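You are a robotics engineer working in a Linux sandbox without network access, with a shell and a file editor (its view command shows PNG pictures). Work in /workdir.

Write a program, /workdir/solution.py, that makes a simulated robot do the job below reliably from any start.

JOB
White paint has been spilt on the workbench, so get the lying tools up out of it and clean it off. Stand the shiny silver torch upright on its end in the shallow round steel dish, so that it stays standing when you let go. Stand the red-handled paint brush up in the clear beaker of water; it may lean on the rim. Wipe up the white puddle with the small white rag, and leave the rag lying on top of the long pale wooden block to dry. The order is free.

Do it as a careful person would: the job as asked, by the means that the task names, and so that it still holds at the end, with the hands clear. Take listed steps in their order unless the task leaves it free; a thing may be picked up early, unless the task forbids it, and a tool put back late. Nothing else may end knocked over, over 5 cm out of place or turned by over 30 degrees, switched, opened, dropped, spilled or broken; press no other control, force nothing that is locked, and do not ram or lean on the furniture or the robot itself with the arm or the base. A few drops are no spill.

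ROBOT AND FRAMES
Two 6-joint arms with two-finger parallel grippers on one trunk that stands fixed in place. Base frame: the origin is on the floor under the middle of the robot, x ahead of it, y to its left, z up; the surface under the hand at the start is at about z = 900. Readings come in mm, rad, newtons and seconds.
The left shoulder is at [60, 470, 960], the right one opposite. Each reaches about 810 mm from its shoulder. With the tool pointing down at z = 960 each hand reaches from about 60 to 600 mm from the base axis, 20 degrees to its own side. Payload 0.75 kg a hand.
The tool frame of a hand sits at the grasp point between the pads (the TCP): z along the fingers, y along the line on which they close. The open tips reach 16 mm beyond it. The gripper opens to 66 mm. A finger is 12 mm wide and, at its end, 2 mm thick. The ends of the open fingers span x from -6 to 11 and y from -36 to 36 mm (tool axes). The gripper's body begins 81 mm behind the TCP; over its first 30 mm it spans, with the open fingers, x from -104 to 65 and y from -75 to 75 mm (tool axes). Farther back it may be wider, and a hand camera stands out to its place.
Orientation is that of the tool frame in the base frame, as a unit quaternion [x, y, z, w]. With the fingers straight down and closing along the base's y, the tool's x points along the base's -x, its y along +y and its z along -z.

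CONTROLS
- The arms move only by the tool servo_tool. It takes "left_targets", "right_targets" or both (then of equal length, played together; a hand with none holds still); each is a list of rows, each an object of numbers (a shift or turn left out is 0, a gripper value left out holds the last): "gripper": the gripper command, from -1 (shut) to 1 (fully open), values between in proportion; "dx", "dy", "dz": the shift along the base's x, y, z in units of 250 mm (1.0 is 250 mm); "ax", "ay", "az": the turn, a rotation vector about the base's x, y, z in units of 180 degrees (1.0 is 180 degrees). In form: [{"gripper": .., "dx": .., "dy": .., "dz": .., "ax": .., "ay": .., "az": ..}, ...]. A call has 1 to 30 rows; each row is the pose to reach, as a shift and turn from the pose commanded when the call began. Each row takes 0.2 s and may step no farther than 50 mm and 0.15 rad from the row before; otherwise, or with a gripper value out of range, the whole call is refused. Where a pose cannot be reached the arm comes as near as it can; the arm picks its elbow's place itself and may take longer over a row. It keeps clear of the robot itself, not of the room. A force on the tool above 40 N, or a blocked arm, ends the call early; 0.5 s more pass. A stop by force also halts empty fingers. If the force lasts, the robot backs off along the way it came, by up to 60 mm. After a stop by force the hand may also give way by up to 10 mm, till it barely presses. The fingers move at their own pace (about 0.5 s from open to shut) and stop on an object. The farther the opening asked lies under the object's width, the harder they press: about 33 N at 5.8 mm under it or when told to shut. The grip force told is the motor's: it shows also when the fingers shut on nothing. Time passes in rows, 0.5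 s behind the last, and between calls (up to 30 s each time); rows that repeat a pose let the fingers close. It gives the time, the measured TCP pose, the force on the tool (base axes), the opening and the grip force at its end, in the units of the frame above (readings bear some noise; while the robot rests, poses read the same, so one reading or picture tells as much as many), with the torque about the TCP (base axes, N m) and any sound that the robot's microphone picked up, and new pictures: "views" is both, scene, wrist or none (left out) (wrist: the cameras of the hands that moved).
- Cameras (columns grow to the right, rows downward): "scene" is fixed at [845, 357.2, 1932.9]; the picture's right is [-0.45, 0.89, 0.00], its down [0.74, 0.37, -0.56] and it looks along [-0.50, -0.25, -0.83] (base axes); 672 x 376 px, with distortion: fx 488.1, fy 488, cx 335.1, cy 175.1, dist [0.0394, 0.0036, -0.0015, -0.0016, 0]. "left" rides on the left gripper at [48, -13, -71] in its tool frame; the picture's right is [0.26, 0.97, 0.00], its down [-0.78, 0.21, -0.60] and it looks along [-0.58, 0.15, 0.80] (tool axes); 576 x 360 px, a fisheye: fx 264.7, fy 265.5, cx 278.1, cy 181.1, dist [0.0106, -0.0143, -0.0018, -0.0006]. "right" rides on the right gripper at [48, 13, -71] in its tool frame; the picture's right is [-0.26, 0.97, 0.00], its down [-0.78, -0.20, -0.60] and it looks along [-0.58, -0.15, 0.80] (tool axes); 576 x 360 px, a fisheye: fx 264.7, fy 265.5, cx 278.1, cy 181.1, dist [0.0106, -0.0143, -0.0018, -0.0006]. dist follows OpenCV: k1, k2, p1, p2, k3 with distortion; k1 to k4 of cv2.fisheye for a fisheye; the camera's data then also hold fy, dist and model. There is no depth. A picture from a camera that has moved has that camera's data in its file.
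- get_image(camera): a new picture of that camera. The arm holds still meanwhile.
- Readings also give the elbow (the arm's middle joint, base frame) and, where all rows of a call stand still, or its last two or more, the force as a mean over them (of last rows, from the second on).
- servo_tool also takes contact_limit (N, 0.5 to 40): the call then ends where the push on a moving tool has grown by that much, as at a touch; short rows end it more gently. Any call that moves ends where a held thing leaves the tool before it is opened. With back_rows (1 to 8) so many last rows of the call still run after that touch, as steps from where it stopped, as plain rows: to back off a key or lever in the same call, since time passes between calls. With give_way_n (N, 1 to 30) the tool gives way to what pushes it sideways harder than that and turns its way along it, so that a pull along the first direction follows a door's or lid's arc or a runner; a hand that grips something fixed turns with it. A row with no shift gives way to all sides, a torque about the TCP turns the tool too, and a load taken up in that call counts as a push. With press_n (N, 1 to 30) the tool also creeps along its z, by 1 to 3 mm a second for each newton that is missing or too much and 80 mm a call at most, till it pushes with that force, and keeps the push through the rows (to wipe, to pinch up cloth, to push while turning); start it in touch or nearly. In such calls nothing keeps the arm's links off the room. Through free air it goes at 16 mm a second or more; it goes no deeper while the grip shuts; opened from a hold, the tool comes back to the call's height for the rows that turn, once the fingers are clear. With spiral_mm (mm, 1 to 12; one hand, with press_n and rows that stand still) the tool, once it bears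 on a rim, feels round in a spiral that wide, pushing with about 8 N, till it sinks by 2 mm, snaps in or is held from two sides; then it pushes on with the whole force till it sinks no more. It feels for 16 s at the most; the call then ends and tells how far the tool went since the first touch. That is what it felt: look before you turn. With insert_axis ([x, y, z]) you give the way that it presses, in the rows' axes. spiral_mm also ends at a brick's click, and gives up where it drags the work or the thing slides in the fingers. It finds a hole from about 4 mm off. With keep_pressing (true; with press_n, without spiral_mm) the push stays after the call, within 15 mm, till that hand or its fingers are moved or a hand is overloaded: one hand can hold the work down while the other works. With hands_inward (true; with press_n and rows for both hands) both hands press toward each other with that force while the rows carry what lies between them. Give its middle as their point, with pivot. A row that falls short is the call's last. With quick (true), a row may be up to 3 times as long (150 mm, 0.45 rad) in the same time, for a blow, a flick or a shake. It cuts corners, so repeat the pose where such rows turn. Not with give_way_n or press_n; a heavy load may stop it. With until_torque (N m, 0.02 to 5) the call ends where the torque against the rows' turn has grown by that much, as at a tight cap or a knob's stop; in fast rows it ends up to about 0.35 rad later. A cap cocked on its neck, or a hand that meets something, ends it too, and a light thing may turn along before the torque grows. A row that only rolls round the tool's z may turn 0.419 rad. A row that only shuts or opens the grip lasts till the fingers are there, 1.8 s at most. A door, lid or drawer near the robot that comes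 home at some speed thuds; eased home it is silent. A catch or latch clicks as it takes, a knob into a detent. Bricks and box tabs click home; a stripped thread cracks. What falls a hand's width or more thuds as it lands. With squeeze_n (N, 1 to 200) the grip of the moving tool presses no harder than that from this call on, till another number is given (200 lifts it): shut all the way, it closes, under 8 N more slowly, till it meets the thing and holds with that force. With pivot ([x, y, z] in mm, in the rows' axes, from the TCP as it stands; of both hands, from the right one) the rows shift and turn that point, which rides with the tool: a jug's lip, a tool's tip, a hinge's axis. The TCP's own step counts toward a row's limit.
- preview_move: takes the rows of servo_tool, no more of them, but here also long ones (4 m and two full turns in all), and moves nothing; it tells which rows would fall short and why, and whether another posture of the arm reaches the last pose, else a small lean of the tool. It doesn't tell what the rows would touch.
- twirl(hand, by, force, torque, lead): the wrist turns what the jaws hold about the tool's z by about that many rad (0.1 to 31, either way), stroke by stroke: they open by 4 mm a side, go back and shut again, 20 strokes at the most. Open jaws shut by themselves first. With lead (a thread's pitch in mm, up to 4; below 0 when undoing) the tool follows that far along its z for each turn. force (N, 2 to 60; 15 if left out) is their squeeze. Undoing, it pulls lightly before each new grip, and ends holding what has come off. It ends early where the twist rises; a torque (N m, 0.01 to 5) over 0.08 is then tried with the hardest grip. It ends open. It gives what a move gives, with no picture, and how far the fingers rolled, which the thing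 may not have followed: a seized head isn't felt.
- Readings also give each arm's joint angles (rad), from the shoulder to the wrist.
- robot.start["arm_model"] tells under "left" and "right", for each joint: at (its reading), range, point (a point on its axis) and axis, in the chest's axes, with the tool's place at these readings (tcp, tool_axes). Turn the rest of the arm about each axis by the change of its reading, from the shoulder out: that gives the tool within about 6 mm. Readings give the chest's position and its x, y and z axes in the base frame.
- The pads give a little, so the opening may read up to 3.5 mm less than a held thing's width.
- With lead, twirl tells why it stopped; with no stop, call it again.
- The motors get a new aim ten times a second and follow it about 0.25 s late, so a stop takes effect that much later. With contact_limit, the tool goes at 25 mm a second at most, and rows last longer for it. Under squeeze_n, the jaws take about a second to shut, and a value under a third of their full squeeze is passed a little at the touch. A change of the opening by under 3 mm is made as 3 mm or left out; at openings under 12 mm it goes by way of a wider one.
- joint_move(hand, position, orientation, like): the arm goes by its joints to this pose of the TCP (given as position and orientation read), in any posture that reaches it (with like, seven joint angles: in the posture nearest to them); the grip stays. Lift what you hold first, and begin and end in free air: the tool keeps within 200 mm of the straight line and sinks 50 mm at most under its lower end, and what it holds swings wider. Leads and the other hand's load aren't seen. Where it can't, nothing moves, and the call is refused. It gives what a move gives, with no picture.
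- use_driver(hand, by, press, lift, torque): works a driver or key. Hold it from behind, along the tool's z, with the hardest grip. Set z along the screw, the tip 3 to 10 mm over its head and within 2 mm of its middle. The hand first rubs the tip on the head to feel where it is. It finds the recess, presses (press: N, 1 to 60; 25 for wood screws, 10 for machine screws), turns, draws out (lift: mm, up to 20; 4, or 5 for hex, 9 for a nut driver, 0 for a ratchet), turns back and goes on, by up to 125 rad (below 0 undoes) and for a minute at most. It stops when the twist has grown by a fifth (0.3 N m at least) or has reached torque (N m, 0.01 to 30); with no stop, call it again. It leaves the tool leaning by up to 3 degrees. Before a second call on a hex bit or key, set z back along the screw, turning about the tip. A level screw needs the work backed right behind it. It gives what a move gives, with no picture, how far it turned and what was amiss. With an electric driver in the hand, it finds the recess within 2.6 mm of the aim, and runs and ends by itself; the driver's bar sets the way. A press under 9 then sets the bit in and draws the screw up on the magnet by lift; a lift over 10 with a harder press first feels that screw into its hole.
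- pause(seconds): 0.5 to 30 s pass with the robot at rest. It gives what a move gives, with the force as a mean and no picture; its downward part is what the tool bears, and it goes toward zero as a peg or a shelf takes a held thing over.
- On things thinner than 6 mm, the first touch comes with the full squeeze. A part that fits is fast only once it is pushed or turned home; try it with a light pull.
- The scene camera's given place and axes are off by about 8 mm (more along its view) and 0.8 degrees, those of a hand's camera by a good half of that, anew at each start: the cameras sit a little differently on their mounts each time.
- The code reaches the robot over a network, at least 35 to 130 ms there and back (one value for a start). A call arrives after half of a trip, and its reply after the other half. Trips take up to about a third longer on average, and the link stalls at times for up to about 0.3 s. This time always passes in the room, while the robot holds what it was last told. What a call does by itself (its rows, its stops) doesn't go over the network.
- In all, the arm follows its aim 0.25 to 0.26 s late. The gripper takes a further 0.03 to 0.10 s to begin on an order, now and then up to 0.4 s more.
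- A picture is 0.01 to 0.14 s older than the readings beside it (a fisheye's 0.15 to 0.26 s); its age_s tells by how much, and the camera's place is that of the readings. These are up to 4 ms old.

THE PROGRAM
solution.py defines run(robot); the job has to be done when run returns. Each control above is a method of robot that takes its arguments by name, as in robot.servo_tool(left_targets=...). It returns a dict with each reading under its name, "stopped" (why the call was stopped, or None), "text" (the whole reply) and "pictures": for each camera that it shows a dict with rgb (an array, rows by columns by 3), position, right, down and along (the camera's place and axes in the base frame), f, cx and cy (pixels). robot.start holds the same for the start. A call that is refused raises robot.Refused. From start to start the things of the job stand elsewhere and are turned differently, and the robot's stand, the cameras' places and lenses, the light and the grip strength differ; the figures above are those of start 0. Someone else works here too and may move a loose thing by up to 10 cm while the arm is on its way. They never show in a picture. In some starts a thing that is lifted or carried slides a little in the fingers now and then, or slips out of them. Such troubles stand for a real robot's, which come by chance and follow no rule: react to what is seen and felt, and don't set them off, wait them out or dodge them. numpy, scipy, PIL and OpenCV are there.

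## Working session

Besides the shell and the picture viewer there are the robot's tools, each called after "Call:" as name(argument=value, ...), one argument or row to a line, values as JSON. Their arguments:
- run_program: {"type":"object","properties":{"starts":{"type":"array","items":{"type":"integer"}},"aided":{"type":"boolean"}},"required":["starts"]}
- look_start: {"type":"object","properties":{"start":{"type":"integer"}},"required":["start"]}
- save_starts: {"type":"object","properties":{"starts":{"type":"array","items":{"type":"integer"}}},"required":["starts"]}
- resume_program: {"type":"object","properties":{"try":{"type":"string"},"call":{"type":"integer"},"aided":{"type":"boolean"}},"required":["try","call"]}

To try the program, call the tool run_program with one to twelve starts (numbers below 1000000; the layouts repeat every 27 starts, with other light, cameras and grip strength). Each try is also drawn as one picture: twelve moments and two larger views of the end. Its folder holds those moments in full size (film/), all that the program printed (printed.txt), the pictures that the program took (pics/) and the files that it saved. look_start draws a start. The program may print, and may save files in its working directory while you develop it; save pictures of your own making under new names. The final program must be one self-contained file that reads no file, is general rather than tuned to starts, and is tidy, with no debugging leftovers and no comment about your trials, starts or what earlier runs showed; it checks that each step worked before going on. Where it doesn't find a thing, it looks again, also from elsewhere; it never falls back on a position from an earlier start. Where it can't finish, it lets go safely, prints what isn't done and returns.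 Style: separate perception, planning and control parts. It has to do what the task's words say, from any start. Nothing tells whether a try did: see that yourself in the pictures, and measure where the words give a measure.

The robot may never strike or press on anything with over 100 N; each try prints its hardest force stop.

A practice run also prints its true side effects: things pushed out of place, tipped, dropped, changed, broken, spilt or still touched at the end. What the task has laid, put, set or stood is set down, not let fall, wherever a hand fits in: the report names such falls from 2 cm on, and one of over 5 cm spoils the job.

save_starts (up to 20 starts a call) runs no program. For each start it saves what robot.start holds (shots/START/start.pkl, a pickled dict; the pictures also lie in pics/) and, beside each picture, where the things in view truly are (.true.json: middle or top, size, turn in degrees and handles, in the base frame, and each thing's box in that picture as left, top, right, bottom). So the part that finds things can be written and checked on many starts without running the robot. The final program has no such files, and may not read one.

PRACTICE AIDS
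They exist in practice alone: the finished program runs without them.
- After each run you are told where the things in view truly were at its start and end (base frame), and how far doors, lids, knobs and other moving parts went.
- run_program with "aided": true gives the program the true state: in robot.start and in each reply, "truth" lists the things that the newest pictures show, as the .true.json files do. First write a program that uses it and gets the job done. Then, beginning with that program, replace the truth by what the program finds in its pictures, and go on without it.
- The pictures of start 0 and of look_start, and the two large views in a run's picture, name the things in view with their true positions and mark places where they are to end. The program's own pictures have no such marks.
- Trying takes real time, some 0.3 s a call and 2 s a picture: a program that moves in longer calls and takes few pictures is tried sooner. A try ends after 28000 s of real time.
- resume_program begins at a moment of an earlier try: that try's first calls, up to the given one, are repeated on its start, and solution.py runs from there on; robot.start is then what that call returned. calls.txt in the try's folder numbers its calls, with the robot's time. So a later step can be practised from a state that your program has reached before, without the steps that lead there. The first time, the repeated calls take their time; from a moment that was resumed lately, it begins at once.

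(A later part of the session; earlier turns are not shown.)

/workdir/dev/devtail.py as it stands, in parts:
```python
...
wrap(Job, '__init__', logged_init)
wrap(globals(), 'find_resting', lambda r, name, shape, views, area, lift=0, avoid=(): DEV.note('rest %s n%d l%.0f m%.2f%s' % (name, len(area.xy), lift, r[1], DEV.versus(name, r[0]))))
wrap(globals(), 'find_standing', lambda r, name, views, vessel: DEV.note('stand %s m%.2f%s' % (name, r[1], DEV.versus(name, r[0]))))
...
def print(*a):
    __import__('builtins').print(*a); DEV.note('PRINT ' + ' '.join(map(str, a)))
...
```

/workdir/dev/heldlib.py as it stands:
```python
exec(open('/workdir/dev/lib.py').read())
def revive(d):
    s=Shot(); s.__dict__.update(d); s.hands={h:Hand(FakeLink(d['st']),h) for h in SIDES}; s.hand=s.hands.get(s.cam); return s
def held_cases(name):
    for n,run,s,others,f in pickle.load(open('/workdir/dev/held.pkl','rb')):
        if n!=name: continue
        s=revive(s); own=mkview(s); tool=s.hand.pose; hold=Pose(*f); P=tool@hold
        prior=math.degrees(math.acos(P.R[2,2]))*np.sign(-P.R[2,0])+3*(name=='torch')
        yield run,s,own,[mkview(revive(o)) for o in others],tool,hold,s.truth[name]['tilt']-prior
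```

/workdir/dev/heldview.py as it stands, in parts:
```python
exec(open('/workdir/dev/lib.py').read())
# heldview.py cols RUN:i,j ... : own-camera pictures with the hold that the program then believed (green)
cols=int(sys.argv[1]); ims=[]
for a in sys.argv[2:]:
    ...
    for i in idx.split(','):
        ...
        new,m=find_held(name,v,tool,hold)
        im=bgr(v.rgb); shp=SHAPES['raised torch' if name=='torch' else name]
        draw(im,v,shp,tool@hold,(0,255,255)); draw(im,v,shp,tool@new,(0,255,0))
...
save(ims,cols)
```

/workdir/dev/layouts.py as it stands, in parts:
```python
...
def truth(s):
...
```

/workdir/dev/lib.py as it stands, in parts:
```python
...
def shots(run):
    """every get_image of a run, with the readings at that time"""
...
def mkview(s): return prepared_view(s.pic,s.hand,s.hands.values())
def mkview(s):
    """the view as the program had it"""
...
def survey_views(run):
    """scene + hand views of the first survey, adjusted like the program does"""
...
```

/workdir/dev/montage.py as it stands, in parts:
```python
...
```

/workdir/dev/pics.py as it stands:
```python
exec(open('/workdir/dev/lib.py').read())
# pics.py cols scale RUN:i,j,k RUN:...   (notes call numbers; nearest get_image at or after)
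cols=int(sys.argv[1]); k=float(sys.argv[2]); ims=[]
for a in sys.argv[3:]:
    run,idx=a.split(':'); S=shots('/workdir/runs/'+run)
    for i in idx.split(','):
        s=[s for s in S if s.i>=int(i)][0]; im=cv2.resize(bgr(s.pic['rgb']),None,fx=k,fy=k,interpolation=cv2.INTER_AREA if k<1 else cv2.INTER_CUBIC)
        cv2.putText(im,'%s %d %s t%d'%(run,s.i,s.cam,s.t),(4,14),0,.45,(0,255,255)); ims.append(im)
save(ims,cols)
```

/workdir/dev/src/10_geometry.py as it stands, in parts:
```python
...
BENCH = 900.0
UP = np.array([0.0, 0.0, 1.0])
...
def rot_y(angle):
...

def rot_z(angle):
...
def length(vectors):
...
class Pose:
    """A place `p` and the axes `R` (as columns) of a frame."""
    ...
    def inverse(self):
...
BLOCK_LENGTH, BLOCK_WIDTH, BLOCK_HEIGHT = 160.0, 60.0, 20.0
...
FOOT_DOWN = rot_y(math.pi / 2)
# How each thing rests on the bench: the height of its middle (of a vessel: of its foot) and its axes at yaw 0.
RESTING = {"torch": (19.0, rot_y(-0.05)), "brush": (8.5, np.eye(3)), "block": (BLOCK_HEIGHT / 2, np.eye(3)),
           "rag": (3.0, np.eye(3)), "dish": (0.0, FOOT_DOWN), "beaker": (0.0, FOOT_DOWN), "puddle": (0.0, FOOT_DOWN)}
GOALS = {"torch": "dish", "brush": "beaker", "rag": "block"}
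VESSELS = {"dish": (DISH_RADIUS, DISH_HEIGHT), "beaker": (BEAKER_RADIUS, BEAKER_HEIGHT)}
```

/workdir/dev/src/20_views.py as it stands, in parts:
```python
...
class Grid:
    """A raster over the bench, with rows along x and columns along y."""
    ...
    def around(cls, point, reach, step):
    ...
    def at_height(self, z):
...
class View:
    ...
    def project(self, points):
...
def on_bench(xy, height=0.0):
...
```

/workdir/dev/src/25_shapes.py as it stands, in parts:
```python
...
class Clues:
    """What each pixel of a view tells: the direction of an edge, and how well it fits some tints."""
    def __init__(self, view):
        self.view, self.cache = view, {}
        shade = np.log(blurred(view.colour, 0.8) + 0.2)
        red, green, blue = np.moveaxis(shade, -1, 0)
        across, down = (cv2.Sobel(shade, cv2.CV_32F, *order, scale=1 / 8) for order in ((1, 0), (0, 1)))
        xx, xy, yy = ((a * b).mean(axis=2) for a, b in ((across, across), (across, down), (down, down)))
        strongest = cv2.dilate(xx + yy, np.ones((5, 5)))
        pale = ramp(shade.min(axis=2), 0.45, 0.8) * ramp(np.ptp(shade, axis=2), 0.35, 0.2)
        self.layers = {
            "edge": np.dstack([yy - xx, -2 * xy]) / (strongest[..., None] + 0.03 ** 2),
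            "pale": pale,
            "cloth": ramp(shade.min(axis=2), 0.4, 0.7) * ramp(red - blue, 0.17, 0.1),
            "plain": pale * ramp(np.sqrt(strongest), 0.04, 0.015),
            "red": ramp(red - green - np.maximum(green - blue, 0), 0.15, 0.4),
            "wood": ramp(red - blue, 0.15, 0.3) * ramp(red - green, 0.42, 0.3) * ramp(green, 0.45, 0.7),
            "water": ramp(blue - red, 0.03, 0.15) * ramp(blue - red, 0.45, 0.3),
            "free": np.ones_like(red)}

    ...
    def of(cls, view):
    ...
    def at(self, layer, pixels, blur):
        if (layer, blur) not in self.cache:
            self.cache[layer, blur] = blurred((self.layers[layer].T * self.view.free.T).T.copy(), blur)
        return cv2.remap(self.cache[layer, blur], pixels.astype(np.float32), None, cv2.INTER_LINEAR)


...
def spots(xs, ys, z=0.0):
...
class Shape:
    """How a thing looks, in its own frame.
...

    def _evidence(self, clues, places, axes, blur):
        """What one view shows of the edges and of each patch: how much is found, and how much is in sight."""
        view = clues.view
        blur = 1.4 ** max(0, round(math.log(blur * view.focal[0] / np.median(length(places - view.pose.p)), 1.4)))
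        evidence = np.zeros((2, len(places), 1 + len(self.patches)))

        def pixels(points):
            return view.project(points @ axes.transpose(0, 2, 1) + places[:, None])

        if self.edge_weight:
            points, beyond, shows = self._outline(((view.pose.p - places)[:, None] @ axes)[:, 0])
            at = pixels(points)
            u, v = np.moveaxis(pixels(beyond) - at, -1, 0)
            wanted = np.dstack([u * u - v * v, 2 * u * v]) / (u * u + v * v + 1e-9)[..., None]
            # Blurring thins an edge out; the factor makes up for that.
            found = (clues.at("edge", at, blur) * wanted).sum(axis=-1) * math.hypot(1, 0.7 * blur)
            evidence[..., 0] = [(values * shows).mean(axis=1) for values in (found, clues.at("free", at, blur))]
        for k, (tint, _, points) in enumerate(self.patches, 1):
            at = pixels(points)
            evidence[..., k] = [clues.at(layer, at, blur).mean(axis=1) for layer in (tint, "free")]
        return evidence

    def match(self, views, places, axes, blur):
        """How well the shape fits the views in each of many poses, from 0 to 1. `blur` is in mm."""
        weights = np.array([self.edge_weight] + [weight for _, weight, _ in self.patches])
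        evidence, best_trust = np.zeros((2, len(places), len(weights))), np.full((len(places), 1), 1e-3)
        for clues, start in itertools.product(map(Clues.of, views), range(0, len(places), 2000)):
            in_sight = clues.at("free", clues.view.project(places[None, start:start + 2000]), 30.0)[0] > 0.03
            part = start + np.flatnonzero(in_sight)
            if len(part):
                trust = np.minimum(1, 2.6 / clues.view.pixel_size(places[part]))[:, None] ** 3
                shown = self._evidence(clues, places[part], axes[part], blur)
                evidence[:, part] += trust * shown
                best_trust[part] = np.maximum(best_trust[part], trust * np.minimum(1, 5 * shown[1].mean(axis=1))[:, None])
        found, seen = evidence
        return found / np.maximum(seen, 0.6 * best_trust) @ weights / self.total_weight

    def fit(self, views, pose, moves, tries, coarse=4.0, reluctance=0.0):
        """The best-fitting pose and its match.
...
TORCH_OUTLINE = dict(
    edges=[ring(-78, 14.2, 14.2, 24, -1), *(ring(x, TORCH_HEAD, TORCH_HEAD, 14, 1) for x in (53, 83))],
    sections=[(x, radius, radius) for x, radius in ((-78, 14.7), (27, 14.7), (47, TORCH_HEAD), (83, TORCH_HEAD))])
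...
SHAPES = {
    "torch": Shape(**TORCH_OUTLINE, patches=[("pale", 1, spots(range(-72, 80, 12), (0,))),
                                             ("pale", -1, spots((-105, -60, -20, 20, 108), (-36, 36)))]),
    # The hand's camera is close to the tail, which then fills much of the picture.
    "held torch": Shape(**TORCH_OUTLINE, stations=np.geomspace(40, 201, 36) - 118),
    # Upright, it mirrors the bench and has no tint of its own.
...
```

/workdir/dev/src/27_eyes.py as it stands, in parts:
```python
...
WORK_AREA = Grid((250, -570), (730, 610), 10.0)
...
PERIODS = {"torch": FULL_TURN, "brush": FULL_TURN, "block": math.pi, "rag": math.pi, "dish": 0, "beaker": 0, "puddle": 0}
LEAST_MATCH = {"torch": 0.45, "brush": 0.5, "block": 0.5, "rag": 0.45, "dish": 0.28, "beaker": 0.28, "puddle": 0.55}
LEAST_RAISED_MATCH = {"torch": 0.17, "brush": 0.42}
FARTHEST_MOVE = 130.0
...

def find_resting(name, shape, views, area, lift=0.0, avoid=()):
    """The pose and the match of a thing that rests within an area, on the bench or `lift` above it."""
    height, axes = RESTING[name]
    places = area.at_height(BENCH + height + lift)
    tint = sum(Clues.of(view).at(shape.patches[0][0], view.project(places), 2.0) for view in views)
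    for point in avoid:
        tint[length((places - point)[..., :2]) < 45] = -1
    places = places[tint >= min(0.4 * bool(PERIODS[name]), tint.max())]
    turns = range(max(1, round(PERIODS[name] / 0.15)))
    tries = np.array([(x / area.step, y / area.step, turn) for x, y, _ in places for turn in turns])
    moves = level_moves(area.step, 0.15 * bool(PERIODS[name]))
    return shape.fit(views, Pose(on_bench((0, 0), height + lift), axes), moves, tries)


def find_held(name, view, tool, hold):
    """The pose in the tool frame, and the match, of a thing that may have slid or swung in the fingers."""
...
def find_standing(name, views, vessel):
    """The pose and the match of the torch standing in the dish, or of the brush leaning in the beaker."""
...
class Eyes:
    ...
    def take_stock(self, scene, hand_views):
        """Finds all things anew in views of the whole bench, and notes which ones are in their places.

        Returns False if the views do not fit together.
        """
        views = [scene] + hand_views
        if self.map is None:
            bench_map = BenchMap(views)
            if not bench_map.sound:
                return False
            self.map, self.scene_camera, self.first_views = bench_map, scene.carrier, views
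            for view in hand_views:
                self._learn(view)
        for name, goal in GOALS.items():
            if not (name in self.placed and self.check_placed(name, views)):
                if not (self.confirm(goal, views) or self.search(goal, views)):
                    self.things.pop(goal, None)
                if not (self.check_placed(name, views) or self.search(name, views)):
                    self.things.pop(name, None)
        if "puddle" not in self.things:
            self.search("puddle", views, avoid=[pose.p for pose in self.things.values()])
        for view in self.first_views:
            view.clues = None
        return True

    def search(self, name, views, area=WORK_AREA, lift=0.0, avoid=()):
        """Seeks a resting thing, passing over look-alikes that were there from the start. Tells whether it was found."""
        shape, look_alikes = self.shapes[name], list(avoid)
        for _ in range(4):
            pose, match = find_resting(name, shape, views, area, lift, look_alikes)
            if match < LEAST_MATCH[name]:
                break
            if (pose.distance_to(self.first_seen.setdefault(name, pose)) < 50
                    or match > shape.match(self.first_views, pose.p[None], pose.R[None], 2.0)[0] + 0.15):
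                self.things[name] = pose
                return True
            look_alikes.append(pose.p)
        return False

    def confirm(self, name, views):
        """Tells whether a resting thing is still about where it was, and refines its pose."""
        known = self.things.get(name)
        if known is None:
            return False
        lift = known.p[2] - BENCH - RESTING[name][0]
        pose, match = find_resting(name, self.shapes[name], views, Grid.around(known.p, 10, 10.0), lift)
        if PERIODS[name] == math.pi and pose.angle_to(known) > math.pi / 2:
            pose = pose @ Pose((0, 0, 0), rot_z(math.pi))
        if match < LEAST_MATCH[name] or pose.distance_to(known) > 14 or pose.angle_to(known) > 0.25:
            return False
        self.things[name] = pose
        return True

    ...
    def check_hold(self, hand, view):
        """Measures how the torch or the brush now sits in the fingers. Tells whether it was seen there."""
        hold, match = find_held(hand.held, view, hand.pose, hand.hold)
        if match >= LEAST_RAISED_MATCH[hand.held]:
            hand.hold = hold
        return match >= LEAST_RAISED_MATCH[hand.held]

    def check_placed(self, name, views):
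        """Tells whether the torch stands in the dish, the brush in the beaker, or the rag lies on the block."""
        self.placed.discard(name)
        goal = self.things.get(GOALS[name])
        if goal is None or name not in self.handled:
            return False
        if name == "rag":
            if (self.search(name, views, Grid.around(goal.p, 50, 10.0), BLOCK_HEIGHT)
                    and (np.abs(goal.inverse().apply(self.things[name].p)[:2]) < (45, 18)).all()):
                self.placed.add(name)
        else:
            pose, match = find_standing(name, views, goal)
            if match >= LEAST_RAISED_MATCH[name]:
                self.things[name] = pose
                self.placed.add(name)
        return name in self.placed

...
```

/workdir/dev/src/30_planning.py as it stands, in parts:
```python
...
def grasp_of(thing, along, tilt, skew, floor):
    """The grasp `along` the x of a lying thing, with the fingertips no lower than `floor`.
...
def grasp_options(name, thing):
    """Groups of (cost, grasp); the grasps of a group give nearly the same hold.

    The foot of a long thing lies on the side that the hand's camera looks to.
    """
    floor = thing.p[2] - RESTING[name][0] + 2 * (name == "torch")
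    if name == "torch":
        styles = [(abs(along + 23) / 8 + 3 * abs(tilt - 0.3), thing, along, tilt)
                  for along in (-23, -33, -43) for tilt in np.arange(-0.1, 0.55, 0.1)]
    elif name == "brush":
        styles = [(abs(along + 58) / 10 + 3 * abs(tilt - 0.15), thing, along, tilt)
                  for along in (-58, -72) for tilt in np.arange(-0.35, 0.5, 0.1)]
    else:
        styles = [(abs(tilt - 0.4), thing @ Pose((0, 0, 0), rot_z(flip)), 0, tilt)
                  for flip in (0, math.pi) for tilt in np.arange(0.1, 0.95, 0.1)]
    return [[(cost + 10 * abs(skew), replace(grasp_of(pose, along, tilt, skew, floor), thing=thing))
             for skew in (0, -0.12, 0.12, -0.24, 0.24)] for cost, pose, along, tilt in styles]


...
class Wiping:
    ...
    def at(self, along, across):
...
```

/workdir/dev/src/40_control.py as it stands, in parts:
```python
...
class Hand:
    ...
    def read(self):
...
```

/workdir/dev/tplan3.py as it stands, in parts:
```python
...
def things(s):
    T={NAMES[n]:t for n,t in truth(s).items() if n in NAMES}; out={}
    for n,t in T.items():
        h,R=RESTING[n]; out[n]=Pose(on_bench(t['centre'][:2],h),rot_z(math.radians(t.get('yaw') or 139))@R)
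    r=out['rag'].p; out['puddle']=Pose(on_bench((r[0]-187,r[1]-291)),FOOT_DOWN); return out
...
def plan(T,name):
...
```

View /workdir/view/m0.png

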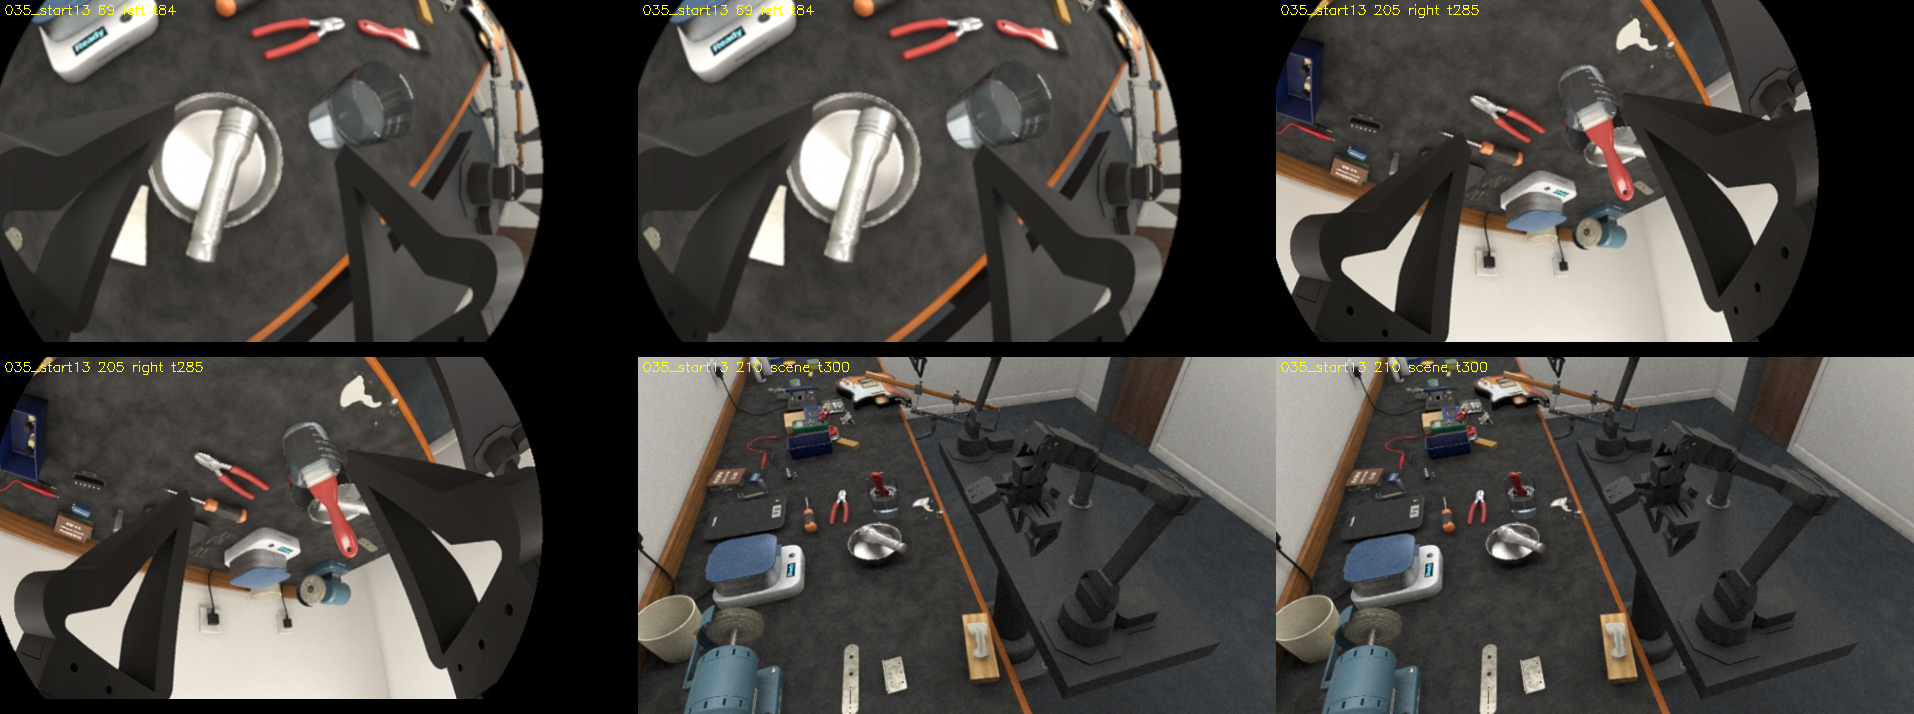

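```bash
cd /workdir && sed -i "s/SHAPES\['raised torch' if/SHAPES['held torch' if/" dev/heldview.py && python dev/heldview.py 3 035_start13:35,43,56 && cp view/m0.png view/m1.png && python dev/pics.py 3 0.85 035_start13:42,43,48 && python -c "
import cv2,numpy as np
a,b=cv2.imread('/workdir/view/m1.png'),cv2.imread('/workdir/view/m0.png'); b=cv2.resize(b,(a.shape[1],b.shape[0]*a.shape[1]//b.shape[1])); cv2.imwrite('/workdir/view/m0.png',np.vstack([a,b]))"; grep -h "grip 0 " runs/03[45]*/notes.txt | awk '{print $NF}' | awk -F/ '$2>15' | tr '\n' ' '; grep -v " reg " runs/035_start14/notes.txt | grep -v "rest \(dish\|beaker\|block\)" | sed -n '5,12p;18,50p' | cut -c1-150
```

```text
g26.6/30.5 g27.7/30.8 g27.3/31.9 g26.7/32.5 g28.6/32.5 g29.0/33.0 g6.4/19.9 g27.8/32.9 g27.6/29.3 g28.4/31.3 g27.8/30.8 g27.2/32.7 g28.8/33.3 g26.4/33.2 g28.2/32.8 g26.0/30.8 g27.6/30.9 g28.7/20.2 g29.4/19.7 g27.8/25.2 g6.2/17.8 g28.2/25.0 g26.8/26.0 g28.1/25.9 g29.0/32.7 g29.0/33.0 21 t21 rest rag n48 l0 m0.70 at[541 245 903] y138 t-0 d[-4  4  0] tyNone ttNone
21 t21 rest puddle n48 l0 m0.91 at[359 -49 900] y0 t90
21 t21 plan torch left cost1.0 along-23 tilt0.25
25 t36 rest torch n3 l0 m0.23 at[400 170 919] y157 t-3 d[ 36 -68  -3] ty62.0 tt0
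29 t41 rest torch n3 l0 m0.44 at[351 219 919] y49 t-3 d[-13 -19  -3] ty62.0 tt0
29 t41 rest torch n27 l0 m0.74 at[359 239 919] y62 t-3 d[-5  1 -3] ty62.0 tt0
29 t41 plan torch left cost1.1 along-23 tilt0.25
32 t47 rest torch n3 l0 m0.75 at[358 239 919] y63 t-3 d[-6  1 -3] ty62.0 tt0
61 t80 touch True l err[ 0.5 -0.6  1.3][ 0.2 -0.2  0. ] F[ 1  1 -9] g27.7/24.6
62 t81 grip 66.0 z1016.1 l F[ 1  1 -8] g65.7/0.0
65 t84 stand torch m0.27 at[633  91 996] y0 t90 d[ 2 -6  0] ty-43.0 tt93
68 t94 plan rag left cost0.7 along0 tilt0.60
72 t100 rest rag n3 l0 m0.68 at[545 241 903] y137 t-0 d[0 0 0] tyNone ttNone
76 t104 rest rag n3 l0 m0.69 at[542 243 903] y140 t-0 d[-3  2  0] tyNone ttNone
81 t110 touch True l err[-0.6  0.8 -1.9][-0.1 -0.3  0.3] F[ 1  1 10] g65.7/0.1
82 t111 STOP stopped in row 2 (left hand): the held thing left the tool; the commanded pose is now the measured one
83 t112 grip 12.0 z899.0 l F[-6  2 -3] g10.7/0.8
84 t114 grip 0 z899.3 l F[-1  0  0] g6.2/17.8
90 t121 paint 4194 at[358 -47] l F[  9 -14   3] g6.1/16.8
95 t128 touch True l err[-0.8 -0.  -1.6][-0.   0.   0.2] F[-1  2 -9] g6.1/16.7
102 t140 touch True l err[-0.   0.6 -2. ][0.1 0.3 0.3] F[ 0  2 -8] g6.1/16.7
108 t148 paint 5454 at[357 -50] l F[  9 -14   3] g6.1/17.6
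114 t156 touch True l err[-1.2  0.5 -1.8][-0.1  0.2 -0.1] F[-2  2 -8] g6.1/17.6
121 t168 touch True l err[ 0.   1.  -2.5][ 0.3 -0.2 -0.3] F[ 0 -2 -8] g6.1/17.8
137 t190 touch True l err[-2.8 -2.  -0.4][-0.1  0.2 -0. ] F[ 0  1 -9] g7.7/3.6
139 t192 grip 42.0 z922.8 l F[-3  1 -1] g41.7/0.1
141 t197 grip 66.0 z982.3 l F[ 2 -2  2] g65.7/0.1
143 t198 rest rag n11 l20 m0.77 at[443 491 923] y74 t-0 d[-4 12 -1] tyNone ttNone
145 t205 plan brush right cost0.9 along-58 tilt0.15
149 t211 rest brush n3 l0 m0.78 at[ 376 -373  908] y11 t-0 d[-6  1  0] ty11.0 tt0
152 t214 rest brush n3 l0 m0.75 at[ 376 -373  908] y11 t-0 d[-6  1  0] ty11.0 tt0
156 t219 touch True r err[-0.3 -0.2 -2.5][-0.1 -0.2  0.4] F[ 0  1 22] g65.7/0.0
157 t220 grip 0 z897.1 r F[-1  1 19] g28.2/25.0
161 t224 held brush m0.73 ch[-1.2  0.1 -3.7][ 0.5 -2.  -0.4] at[ 378 -374  981] y12 t-2 d[-5  2  4] ty11.0 tt0
170 t236 held brush m0.43 ch[1.4 0.7 4.2][0.4 1.5 0.1] at[ 504 -130 1154] y-104 t80 d[-6  6  6] ty-103.0 tt80
175 t241 held brush m0.49 ch[-0.   0.5 -0.7][ 0.2 -0.3 -0.3] at[ 503 -136 1126] y-103 t78 d[-6  5  5] ty-103.0 tt79
178 t245 held brush m0.56 ch[-0.2  0.  -0.8][ 0.1 -0.1  0. ] at[ 501 -135 1074] y-103 t79 d[-6  5  5] ty-102.0 tt80
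183 t251 grip 66.0 z1067.9 r F[4 0 4] g66.0/0.1
186 t254 stand brush m0.73 at[ 511 -121 1006] y-111 t68 d[-1  5  3] ty-109.0 tt61
189 t263 grip 66.0 z1187.7 l F[ 4  0 -3] g65.7/0.0
190 t264 grip 66.0 z1197.7 r F[ 4  2 -6] g66.0/0.0
```

View /workdir/view/m0.png

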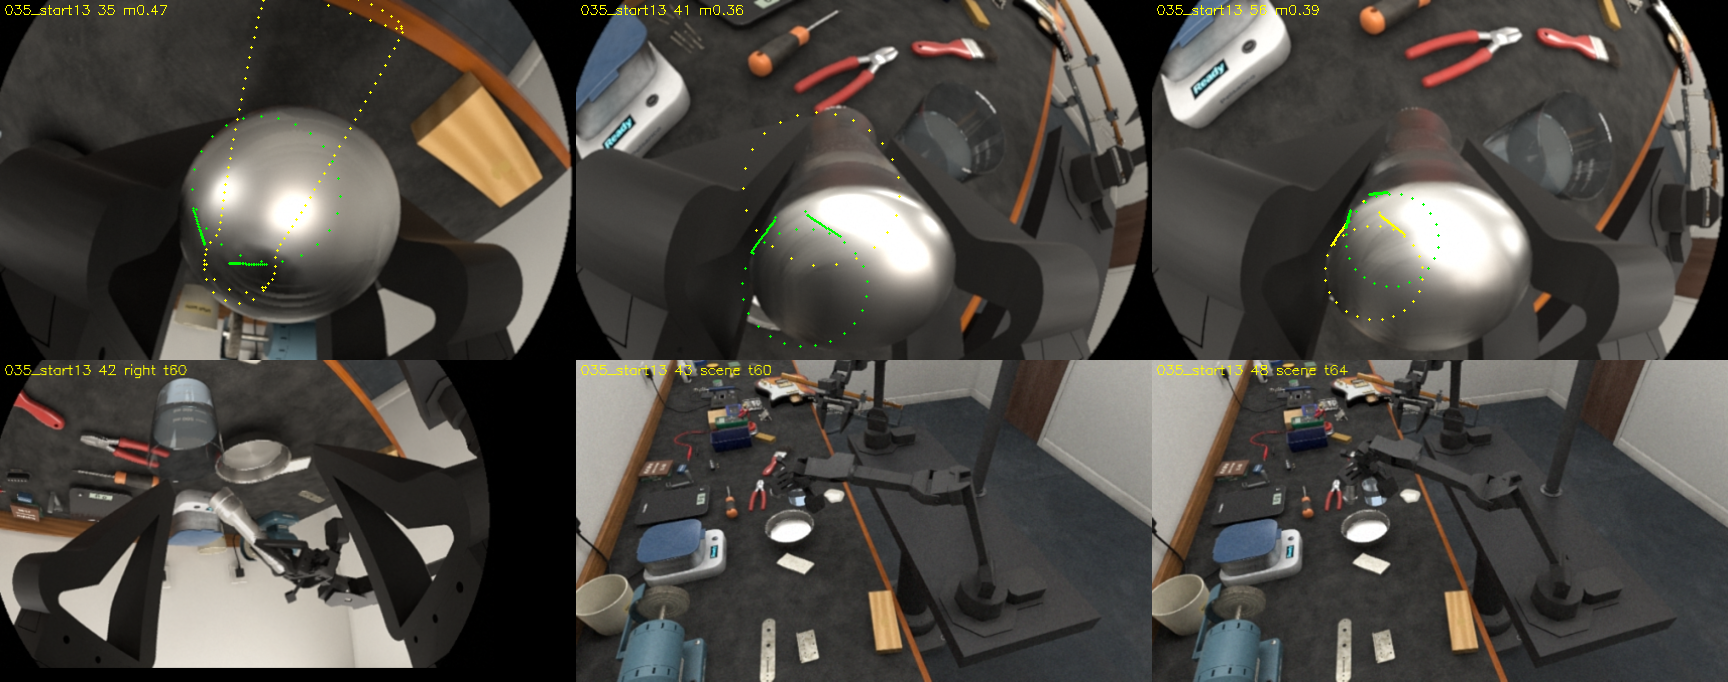

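```bash
cd /workdir
cat > dev/edit.py <<'EOF'
def edit(p,*pairs):
    p='/workdir/dev/src/'+[f for f in __import__('os').listdir('/workdir/dev/src') if f.startswith(p)][0]; s=open(p).read()
    for a,b in pairs:
        assert s.count(a)==1,(p,a,s.count(a)); s=s.replace(a,b)
    open(p,'w').write(s)
EOF
grep "rest torch" runs/035_start13/notes.txt | sed -n 4,12p | cut -c1-100
cat > dev/t27.py <<'EOF'
exec(open('/workdir/dev/tplan3.py').read().split("if __name__")[0])
for along in (7,-3,-13,-23,-33):
    def grasp_options(name,thing):
        return [[(3*abs(tilt-.3)+10*abs(skew),grasp_of(thing,along,tilt,skew,BENCH+2)) for skew in (0,-.12,.12,-.24,.24)] for tilt in np.arange(-.1,.8,.1)]
    print(along,' '.join('%s%.0f/%.0f'%(r[3][0],r[0],10*math.asin(r[1].hold.R[2,0])) if r[1] else '--' for s in range(27) for r in [plan(things(s),'torch')]))
EOF
python dev/t27.py
```

```text
206 t288 rest torch n48 l0 m0.53 at[637 494 919] y87 t-3 d[119 369 -27] ty-56.0 tt144
206 t288 rest torch n48 l0 m0.53 at[636 495 919] y87 t-3 d[118 370 -27] ty-56.0 tt144
206 t288 rest torch n48 l0 m0.53 at[636 495 919] y87 t-3 d[118 370 -27] ty-56.0 tt144
206 t288 rest torch n48 l0 m0.53 at[636 495 919] y87 t-3 d[118 370 -27] ty-56.0 tt144
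224 t317 rest torch n48 l0 m0.45 at[626 471 919] y-96 t-3 d[108 346 -27] ty-56.0 tt144
224 t317 rest torch n48 l0 m0.39 at[352 486 919] y69 t-3 d[-166  361  -27] ty-56.0 tt144
242 t342 rest torch n48 l0 m0.46 at[629 483 919] y88 t-3 d[111 358 -27] ty-56.0 tt144
242 t342 rest torch n48 l0 m0.45 at[629 496 919] y-94 t-3 d[111 371 -27] ty-56.0 tt144
260 t370 rest torch n48 l0 m0.53 at[636 495 919] y88 t-3 d[118 370 -27] ty-56.0 tt144
7 l1/5 l30/2 l2/5 l2/5 l2/5 l2/5 l2/5 l1/5 l25/2 l2/4 l2/5 l14/3 l12/3 l1/5 l2/4 l2/5 l10/2 l2/4 l2/5 l4/5 l4/4 l1/5 l1/5 l5/4 l5/4 l2/5 l8/4
-3 l1/4 -- l1/4 l1/4 l1/4 l1/4 l1/4 l1/4 l12/2 l2/4 l1/4 l13/2 l11/3 l1/4 l1/4 l1/4 l9/2 l2/4 l1/4 l2/4 l4/4 l1/4 l1/4 l4/2 l5/2 l1/4 l7/3
-13 l1/3 l27/1 l1/3 l1/2 l1/2 l1/2 l1/2 l1/2 l8/2 l2/2 l1/2 l11/2 l11/2 l1/3 l1/2 l1/2 l8/2 l1/2 l1/2 l1/3 l4/2 l1/2 l1/2 l3/2 l4/3 l1/3 l7/2
-23 l1/3 l25/-0 l1/3 l1/2 l1/2 l1/2 l1/2 l1/2 l8/1 l2/2 l1/2 l10/1 l10/1 l1/3 l1/2 l1/2 l7/1 l1/2 l1/2 l1/3 l4/2 l1/2 l1/2 l3/2 l3/2 l1/3 l6/1
-33 l1/3 l14/-0 l1/3 l1/2 l1/2 l1/2 l1/2 l1/2 l7/1 l2/2 l1/2 l10/1 l11/1 l1/3 l1/2 l1/2 l7/1 l1/2 l1/2 l1/3 l4/2 l1/2 l1/2 l3/2 l4/2 l1/3 l6/1
```

```bash
cd /workdir && cat > dev/t28.py <<'EOF'
exec(open('/workdir/dev/lib.py').read())
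import os,resource
def best_elsewhere(name,vs,P):
    h,axes=RESTING[name]; g=WORK_AREA; far=length(g.xy-P[:2])>(130 if PERIODS[name] else 90)
    pts=[np.r_[p,BENCH] for p in g.xy[~far]][::3]
    return find_resting(name,SHAPES[name],vs,g,0,pts)
runs=[r for r in sorted(glob.glob('/workdir/runs/0[3-9][4-9]*')+glob.glob('/workdir/runs/02[45]*')) if os.path.exists(r+'/log.pkl')]
for run in runs[int(sys.argv[1])::2]:
    S,vs=survey_views(run); o=run.split('/')[-1]
    for name in ('torch','brush','block','rag','dish','beaker'):
        c=np.array([s for s in S if name in s.truth][0].truth[name]['centre'])
        P,m=find_resting(name,SHAPES[name],vs,Grid.around(c,20,10.)); Q,m2=best_elsewhere(name,vs,c)
        o+=' | %s %.2f %.2f@%d,%d'%(name[:3],m,m2,*Q.p[:2])
    print(o,resource.getrusage(0).ru_maxrss//1024,flush=True)
EOF
(python dev/t28.py 0 > /tmp/a.txt & python dev/t28.py 1 > /tmp/b.txt; wait); cat /tmp/a.txt /tmp/b.txt
```

```text
024_start0 | tor 0.64 0.51@578,477 | bru 0.75 0.45@588,-123 | blo 0.78 0.37@547,-571 | rag 0.79 0.31@498,508 | dis 0.63 0.40@735,131 | bea 0.45 0.27@760,464 344
025_start4 | tor 0.73 0.46@289,456 | bru 0.81 0.44@640,-120 | blo 0.84 0.40@597,-567 | rag 0.71 0.30@377,-59 | dis 0.60 0.31@255,529 | bea 0.50 0.30@267,609 543
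034_start10 | tor 0.69 0.49@579,421 | bru 0.68 0.45@591,-173 | blo 0.83 0.25@494,-571 | rag 0.72 0.31@324,-109 | dis 0.58 0.29@735,93 | bea 0.40 0.23@738,457 746
034_start7 | tor 0.72 0.49@577,481 | bru 0.80 0.46@585,-119 | blo 0.83 0.40@544,-567 | rag 0.67 0.31@321,-57 | dis 0.60 0.32@732,134 | bea 0.49 0.25@737,512 908
035_start11 | tor 0.68 0.40@674,478 | bru 0.74 0.44@696,-123 | blo 0.70 0.39@655,-567 | rag 0.77 0.35@424,-60 | dis 0.59 0.17@436,-69 | bea 0.48 0.32@301,606 908
035_start13 | tor 0.73 0.47@629,483 | bru 0.80 0.50@619,-124 | blo 0.82 0.41@594,-574 | rag 0.66 0.30@550,509 | dis 0.61 0.32@774,132 | bea 0.48 0.33@245,-81 908
035_start15 | tor 0.59 0.46@697,93 | bru 0.75 0.45@584,-170 | blo 0.84 0.28@491,-569 | rag 0.77 0.32@320,-105 | dis 0.63 0.32@208,557 | bea 0.48 0.20@754,490 961
025_start2 | tor 0.69 0.50@571,473 | bru 0.80 0.47@581,-121 | blo 0.74 0.45@542,-570 | rag 0.65 0.34@312,-41 | dis 0.58 0.31@730,147 | bea 0.46 0.24@752,466 340
034_start1 | tor 0.69 0.42@629,476 | bru 0.80 0.45@617,-119 | blo 0.84 0.39@591,-568 | rag 0.69 0.33@371,-57 | dis 0.59 0.31@249,543 | bea 0.47 0.26@239,72 542
034_start6 | tor 0.71 0.49@627,472 | bru 0.80 0.46@614,-125 | blo 0.81 0.38@586,-575 | rag 0.78 0.31@543,-298 | dis 0.61 0.37@771,129 | bea 0.48 0.32@242,-526 750
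034_start9 | tor 0.68 0.46@626,480 | bru 0.80 0.47@618,-121 | blo 0.82 0.42@591,-567 | rag 0.65 0.31@270,487 | dis 0.60 0.36@264,-537 | bea 0.50 0.32@235,52 915
035_start12 | tor 0.66 0.48@627,478 | bru 0.78 0.45@643,-118 | blo 0.81 0.31@595,-563 | rag 0.78 0.30@373,-55 | dis 0.63 0.15@725,129 | bea 0.46 0.29@279,-537 915
035_start14 | tor 0.72 0.45@622,483 | bru 0.78 0.44@635,-118 | blo 0.83 0.41@592,-567 | rag 0.70 0.29@367,-55 | dis 0.57 0.33@253,567 | bea 0.48 0.26@277,423 915
035_start8 | tor 0.72 0.49@622,478 | bru 0.78 0.46@635,-123 | blo 0.83 0.42@589,-568 | rag 0.75 0.29@544,509 | dis 0.59 0.17@651,488 | bea 0.45 0.29@265,-540 963
```

```bash
cd /workdir
python - <<'EOF'
import sys; sys.path.insert(0,'/workdir/dev')
from edit import edit
edit('10',
('''# How each thing rests on the bench: the height of its middle (of a vessel: of its foot) and its axes at yaw 0.
RESTING = {"torch": (19.0, rot_y(-0.05)), "brush": (8.5, np.eye(3)), "block": (BLOCK_HEIGHT / 2, np.eye(3)),
           "rag": (3.0, np.eye(3)), "dish": (0.0, FOOT_DOWN), "beaker": (0.0, FOOT_DOWN), "puddle": (0.0, FOOT_DOWN)}
''','''

def posture(height, axes=None):
    """How a thing rests: the height of its middle (of a vessel: of its foot) and its axes at yaw 0."""
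    return Pose((BENCH + height) * UP, axes)


RESTING = {"torch": posture(19, rot_y(-0.05)), "brush": posture(8.5), "block": posture(BLOCK_HEIGHT / 2),
           "rag": posture(3), **dict.fromkeys(("dish", "beaker", "puddle"), posture(0, FOOT_DOWN))}
RAG_ON_BLOCK = posture(BLOCK_HEIGHT + 3)
TORCH_ACROSS_DISH = (posture(47, rot_y(0.18)), posture(48, rot_y(-0.27)))
'''))
edit('25',
("        self.view, self.cache = view, {}\n","        self.free, self.cache = view.free, {}\n"),
("(self.layers[layer].T * self.view.free.T)","(self.layers[layer].T * self.free.T)"),
('''    def _evidence(self, clues, places, axes, blur):''','''    def _evidence(self, view, places, axes, blur):'''),
('''        view = clues.view
        blur = 1.4 ** max(0, round(math.log(blur * view.focal[0] / np.median(length(places - view.pose.p)), 1.4)))
''','''        clues, scale = Clues.of(view), view.focal[0] / length(places - view.pose.p)
        blur = 1.4 ** max(0, round(math.log(blur * np.median(scale), 1.4)))
'''),
('''            wanted = np.dstack([u * u - v * v, 2 * u * v]) / (u * u + v * v + 1e-9)[..., None]
''','''            # Points on an edge that is seen end-on crowd together, so they count less.
            least = 0.35 * scale[:, None] * length(beyond - points)
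            wanted = np.dstack([u * u - v * v, 2 * u * v]) / np.maximum(u * u + v * v, least ** 2)[..., None]
'''),
('''        for clues, start in itertools.product(map(Clues.of, views), range(0, len(places), 2000)):
            in_sight = clues.at("free", clues.view.project(places[None, start:start + 2000]), 30.0)[0] > 0.03
''','''        for view, start in itertools.product(views, range(0, len(places), 2000)):
            in_sight = Clues.of(view).at("free", view.project(places[None, start:start + 2000]), 30.0)[0] > 0.03
'''),
("2.6 / clues.view.pixel_size","2.6 / view.pixel_size"),
("self._evidence(clues, places[part]","self._evidence(view, places[part]"))
edit('27',
('''LEAST_MATCH = {"torch": 0.45, "brush": 0.5, "block": 0.5, "rag": 0.45, "dish": 0.28, "beaker": 0.28, "puddle": 0.55}
''','''LEAST_MATCH = {"torch": 0.45, "brush": 0.5, "block": 0.48, "rag": 0.45, "dish": 0.33, "beaker": 0.28, "puddle": 0.55}
FIRST_SIGHT_MARGIN = 0.08
'''),
('''def find_resting(name, shape, views, area, lift=0.0, avoid=()):
    """The pose and the match of a thing that rests within an area, on the bench or `lift` above it."""
    height, axes = RESTING[name]
    places = area.at_height(BENCH + height + lift)
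''','''def find_resting(name, shape, views, area, resting, avoid=()):
    """The pose and the match of a thing that rests in a given posture within an area."""
    places = area.at_height(resting.p[2])
'''),
("< 45] = -1","< 75] = -1"),
("shape.fit(views, Pose(on_bench((0, 0), height + lift), axes), moves, tries)","shape.fit(views, resting, moves, tries)"),
('''                if not (self.check_placed(name, views) or self.search(name, views)):
''','''                if not (self.check_placed(name, views) or self.search(name, views) or self._find_toppled(name, views)):
'''),
('''    def search(self, name, views, area=WORK_AREA, lift=0.0, avoid=()):
''','''    def _find_toppled(self, name, views):
        if name != "torch" or "dish" not in self.things:
            return False
        area = Grid.around(self.things["dish"].p, 50, 10.0)
        pose, match = max((find_resting(name, self.shapes[name], views, area, resting) for resting in TORCH_ACROSS_DISH),
                          key=lambda found: found[1])
        self.things[name] = pose
        return match >= LEAST_MATCH[name]

    def search(self, name, views, area=WORK_AREA, resting=None, avoid=()):
'''),
('''            pose, match = find_resting(name, shape, views, area, lift, look_alikes)
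            if match < LEAST_MATCH[name]:
''','''            pose, match = find_resting(name, shape, views, area, resting or RESTING[name], look_alikes)
            if match < LEAST_MATCH[name] + FIRST_SIGHT_MARGIN * (name not in self.first_seen):
'''),
('''        lift = known.p[2] - BENCH - RESTING[name][0]
        pose, match = find_resting(name, self.shapes[name], views, Grid.around(known.p, 10, 10.0), lift)
''','''        resting = Pose(known.p * UP, rot_z(-known.yaw) @ known.R)
        pose, match = find_resting(name, self.shapes[name], views, Grid.around(known.p, 10, 10.0), resting)
'''),
("Grid.around(goal.p, 50, 10.0), BLOCK_HEIGHT)","Grid.around(goal.p, 50, 10.0), RAG_ON_BLOCK)"),
('''        """Measures how the torch or the brush now sits in the fingers. Tells whether it was seen there."""
        hold, match = find_held(hand.held, view, hand.pose, hand.hold)
        if match >= LEAST_RAISED_MATCH[hand.held]:
            hand.hold = hold
        return match >= LEAST_RAISED_MATCH[hand.held]
''','''        """Measures how the torch or the brush now sits in the fingers. Tells whether it was seen there."""
        hold, match = find_held(hand.held, view, hand.pose, hand.hold)
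        seen = match >= LEAST_HELD_MATCH[hand.held] and length(hold.inverse().p[1:]) < 17
        if seen:
            hand.hold = hold
        return seen
'''),
('LEAST_RAISED_MATCH = {"torch": 0.17, "brush": 0.42}','LEAST_HELD_MATCH = {"torch": 0.22, "brush": 0.36}\nLEAST_STANDING_MATCH = {"torch": 0.17, "brush": 0.42}'),
("            if match >= LEAST_RAISED_MATCH[name]:","            if match >= LEAST_STANDING_MATCH[name]:"))
edit('30',
('''    floor = thing.p[2] - RESTING[name][0] + 2 * (name == "torch")
    if name == "torch":
        styles = [(abs(along + 23) / 8 + 3 * abs(tilt - 0.3), thing, along, tilt)
                  for along in (-23, -33, -43) for tilt in np.arange(-0.1, 0.55, 0.1)]
''','''    floor = BENCH + thing.p[2] - RESTING[name].p[2] + 2 * (name == "torch")
    if name == "torch":
        # Gripped far from its middle, the torch would swing in the fingers.
        styles = [(lever_cost + 3 * abs(tilt - 0.35), thing, along, tilt)
                  for lever_cost, along in ((0, 0), (3, -12), (12, -24)) for tilt in np.arange(-0.4, 0.65, 0.1)]
'''))
EOF
sed -i "s/lambda r, name, shape, views, area, lift=0, avoid=(): DEV.note('rest %s n%d l%.0f m%.2f%s' % (name, len(area.xy), lift,/lambda r, name, shape, views, area, resting, avoid=(): DEV.note('rest %s n%d l%.0f m%.2f%s' % (name, len(area.xy), resting.p[2] - RESTING[name].p[2],/" dev/devtail.py
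sed -i "s/h,R=RESTING\[n\]; out\[n\]=Pose(on_bench(t\['centre'\]\[:2\],h)/R=RESTING[n].R; out[n]=Pose(on_bench(t['centre'][:2],RESTING[n].p[2]-BENCH)/" dev/tplan3.py
python dev/heldset.py > /dev/null
cat > dev/t29.py <<'EOF'
exec(open('/workdir/dev/heldlib.py').read())
for name in ('torch','brush'):
    o=[]
    for run,s,own,others,tool,hold,e in held_cases(name):
        if run in('034_start6','034_start7') and s.i>190*(run[-1]=='7')+125*(run[-1]=='6'): continue
        h,m=find_held(name,own,tool,hold); P=tool@h; sw=math.degrees(math.acos(P.R[2,2]))*np.sign(-P.R[2,0])+3*(name=='torch')-s.truth[name]['tilt']
        o.append((m,length(h.inverse().p[1:]),sw))
        if abs(sw)>4 or m<(.27 if name=='torch' else .5): print(name,run,s.i,'m%.2f off%.0f err%.0f'%o[-1],h.inverse().p)
    o=np.array(o); ok=np.abs(o[:,2])<5; print(name,len(o),'match',np.percentile(o[ok,0],(0,10,50,100))*100,'off',np.percentile(o[ok,1],(0,50,90,100)))
S=shots('/workdir/runs/035_start13')
for i in (205,223,241):
    k=[k for k,s in enumerate(S) if s.i>=i][0]; vs=[mkview(s) for s in S[k-4:k+1]]; dish=Pose(*S[k].ex['things']['dish'])
    print([('%.2f'%m,(P.p-S[k].truth['torch']['centre']).round(),round(math.degrees(P.yaw))) for r in TORCH_ACROSS_DISH for P,m in [find_resting('torch',SHAPES['torch'],vs,Grid.around(dish.p,50,10.),r)]])
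for tag,vs in (('own',[mkview([s for s in S if s.i==69][0])]),('empty',survey_views('/workdir/runs/035_start13')[1])):
    print(tag,[('%.2f'%m,(P.p-S[k].truth['torch']['centre']).round(),round(math.degrees(P.yaw))) for r in TORCH_ACROSS_DISH for P,m in [find_resting('torch',SHAPES['torch'],vs,Grid.around(dish.p,50,10.),r)]],find_standing('torch',vs,dish)[1])
EOF
python dev/t29.py
```

```text
torch 025_start2 48 m0.34 off4 err-4 [-22.9  -2.    4. ]
torch 025_start2 53 m0.26 off2 err-0 [-19.4  -1.4   1. ]
torch 025_start4 34 m0.34 off4 err-4 [-20.7  -0.3   4.5]
torch 035_start12 37 m0.43 off3 err-6 [-19.    0.3   3. ]
torch 035_start12 42 m0.26 off2 err0 [-26.2   0.6   1.7]
torch 035_start12 49 m0.26 off4 err-0 [-26.6  -0.1   3.8]
torch 035_start13 35 m0.25 off17 err-29 [-45.5   6.7 -15.5]
torch 035_start13 41 m0.09 off15 err-35 [-31.4  -2.5 -15. ]
torch 035_start13 46 m0.12 off24 err-42 [-38.1  -0.6 -23.9]
torch 035_start13 51 m0.13 off24 err-42 [-38.1  -1.6 -24.1]
torch 035_start13 56 m0.12 off23 err-41 [-38.7  -0.7 -23.1]
torch 035_start14 50 m0.26 off2 err-1 [-23.1   2.2  -1. ]
torch 035_start14 56 m0.27 off2 err-1 [-24.    0.9   2.3]
torch 50 match [25.7 26.9 32.2 47.5] off [0.8 2.5 5.  6.3]
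brush 035_start14 168 m0.43 off8 err2 [-58.1   0.7   7.6]
brush 035_start14 175 m0.47 off7 err-1 [-57.8   0.5   7.1]
brush 035_start8 165 m0.71 off4 err-4 [-58.8  -2.    3.6]
brush 56 match [43.1 57.3 59.8 77.2] off [ 3.9  8.5 11.8 15.5]
[('0.40', array([-1., -3.,  1.]), -54), ('0.37', array([ 19., -21.,   2.]), 119)]
[('0.46', array([ 2., -6.,  1.]), -54), ('0.43', array([ 21., -20.,   2.]), 125)]
[('0.43', array([-2., -2.,  1.]), -54), ('0.40', array([ 22., -22.,   2.]), 124)]
own [('0.57', array([-2., -1.,  1.]), -54), ('0.54', array([-2.,  8.,  2.]), -47)] 0.12378633745750155
empty [('0.33', array([25., 30.,  1.]), -5), ('0.34', array([26., 31.,  2.]), 177)] 0.07761096716544463
```

```bash
cd /workdir && cat > dev/t30.py <<'EOF'
exec(open('/workdir/dev/lib.py').read())
S=shots('/workdir/runs/035_start13'); sets=[]
for i in (205,223,241):
    k=[k for k,s in enumerate(S) if s.i>=i][0]; sets.append((i,[mkview(s) for s in S[k-4:k+1]]))
dish=Pose(*S[k].ex['things']['dish']); sets+=[('own',[mkview([s for s in S if s.i==69][0])]),('empty',survey_views('/workdir/runs/035_start13')[1])]
for w in (0.001,0.3):
  sh=Shape(**TORCH_OUTLINE,patches=[("pale",w,spots(range(-72,80,12),(0,)))])
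  for tag,vs in sets:
    print(w,tag,[('%.2f'%m,(P.p-S[k].truth['torch']['centre']).round(),round(math.degrees(P.yaw))) for r in TORCH_ACROSS_DISH for P,m in [find_resting('torch',sh,vs,Grid.around(dish.p,50,10.),r)]])
EOF
python dev/t30.py
```

```text
0.001 205 [('0.26', array([-0., -4.,  1.]), -54), ('0.17', array([ 27., -17.,   2.]), 110)]
0.001 223 [('0.26', array([-0., -2.,  1.]), -54), ('0.25', array([ 25., -19.,   2.]), 125)]
0.001 241 [('0.23', array([-2., -2.,  1.]), -54), ('0.22', array([9., 0., 2.]), 126)]
0.001 own [('0.52', array([-3., -1.,  1.]), -55), ('0.29', array([22., -4.,  2.]), 110)]
0.001 empty [('0.14', array([-33.,  27.,   1.]), -81), ('0.14', array([ 64., -26.,   2.]), -92)]
0.3 205 [('0.40', array([-0., -4.,  1.]), -54), ('0.33', array([16.,  2.,  2.]), 112)]
0.3 223 [('0.43', array([ 1., -3.,  1.]), -53), ('0.40', array([ 24., -19.,   2.]), 125)]
0.3 241 [('0.40', array([-2., -2.,  1.]), -54), ('0.39', array([9., 0., 2.]), 126)]
0.3 own [('0.63', array([-3., -1.,  1.]), -54), ('0.43', array([22., -4.,  2.]), 111)]
0.3 empty [('0.28', array([ 23., -12.,   1.]), 32), ('0.29', array([ -1., -16.,   2.]), 147)]
```

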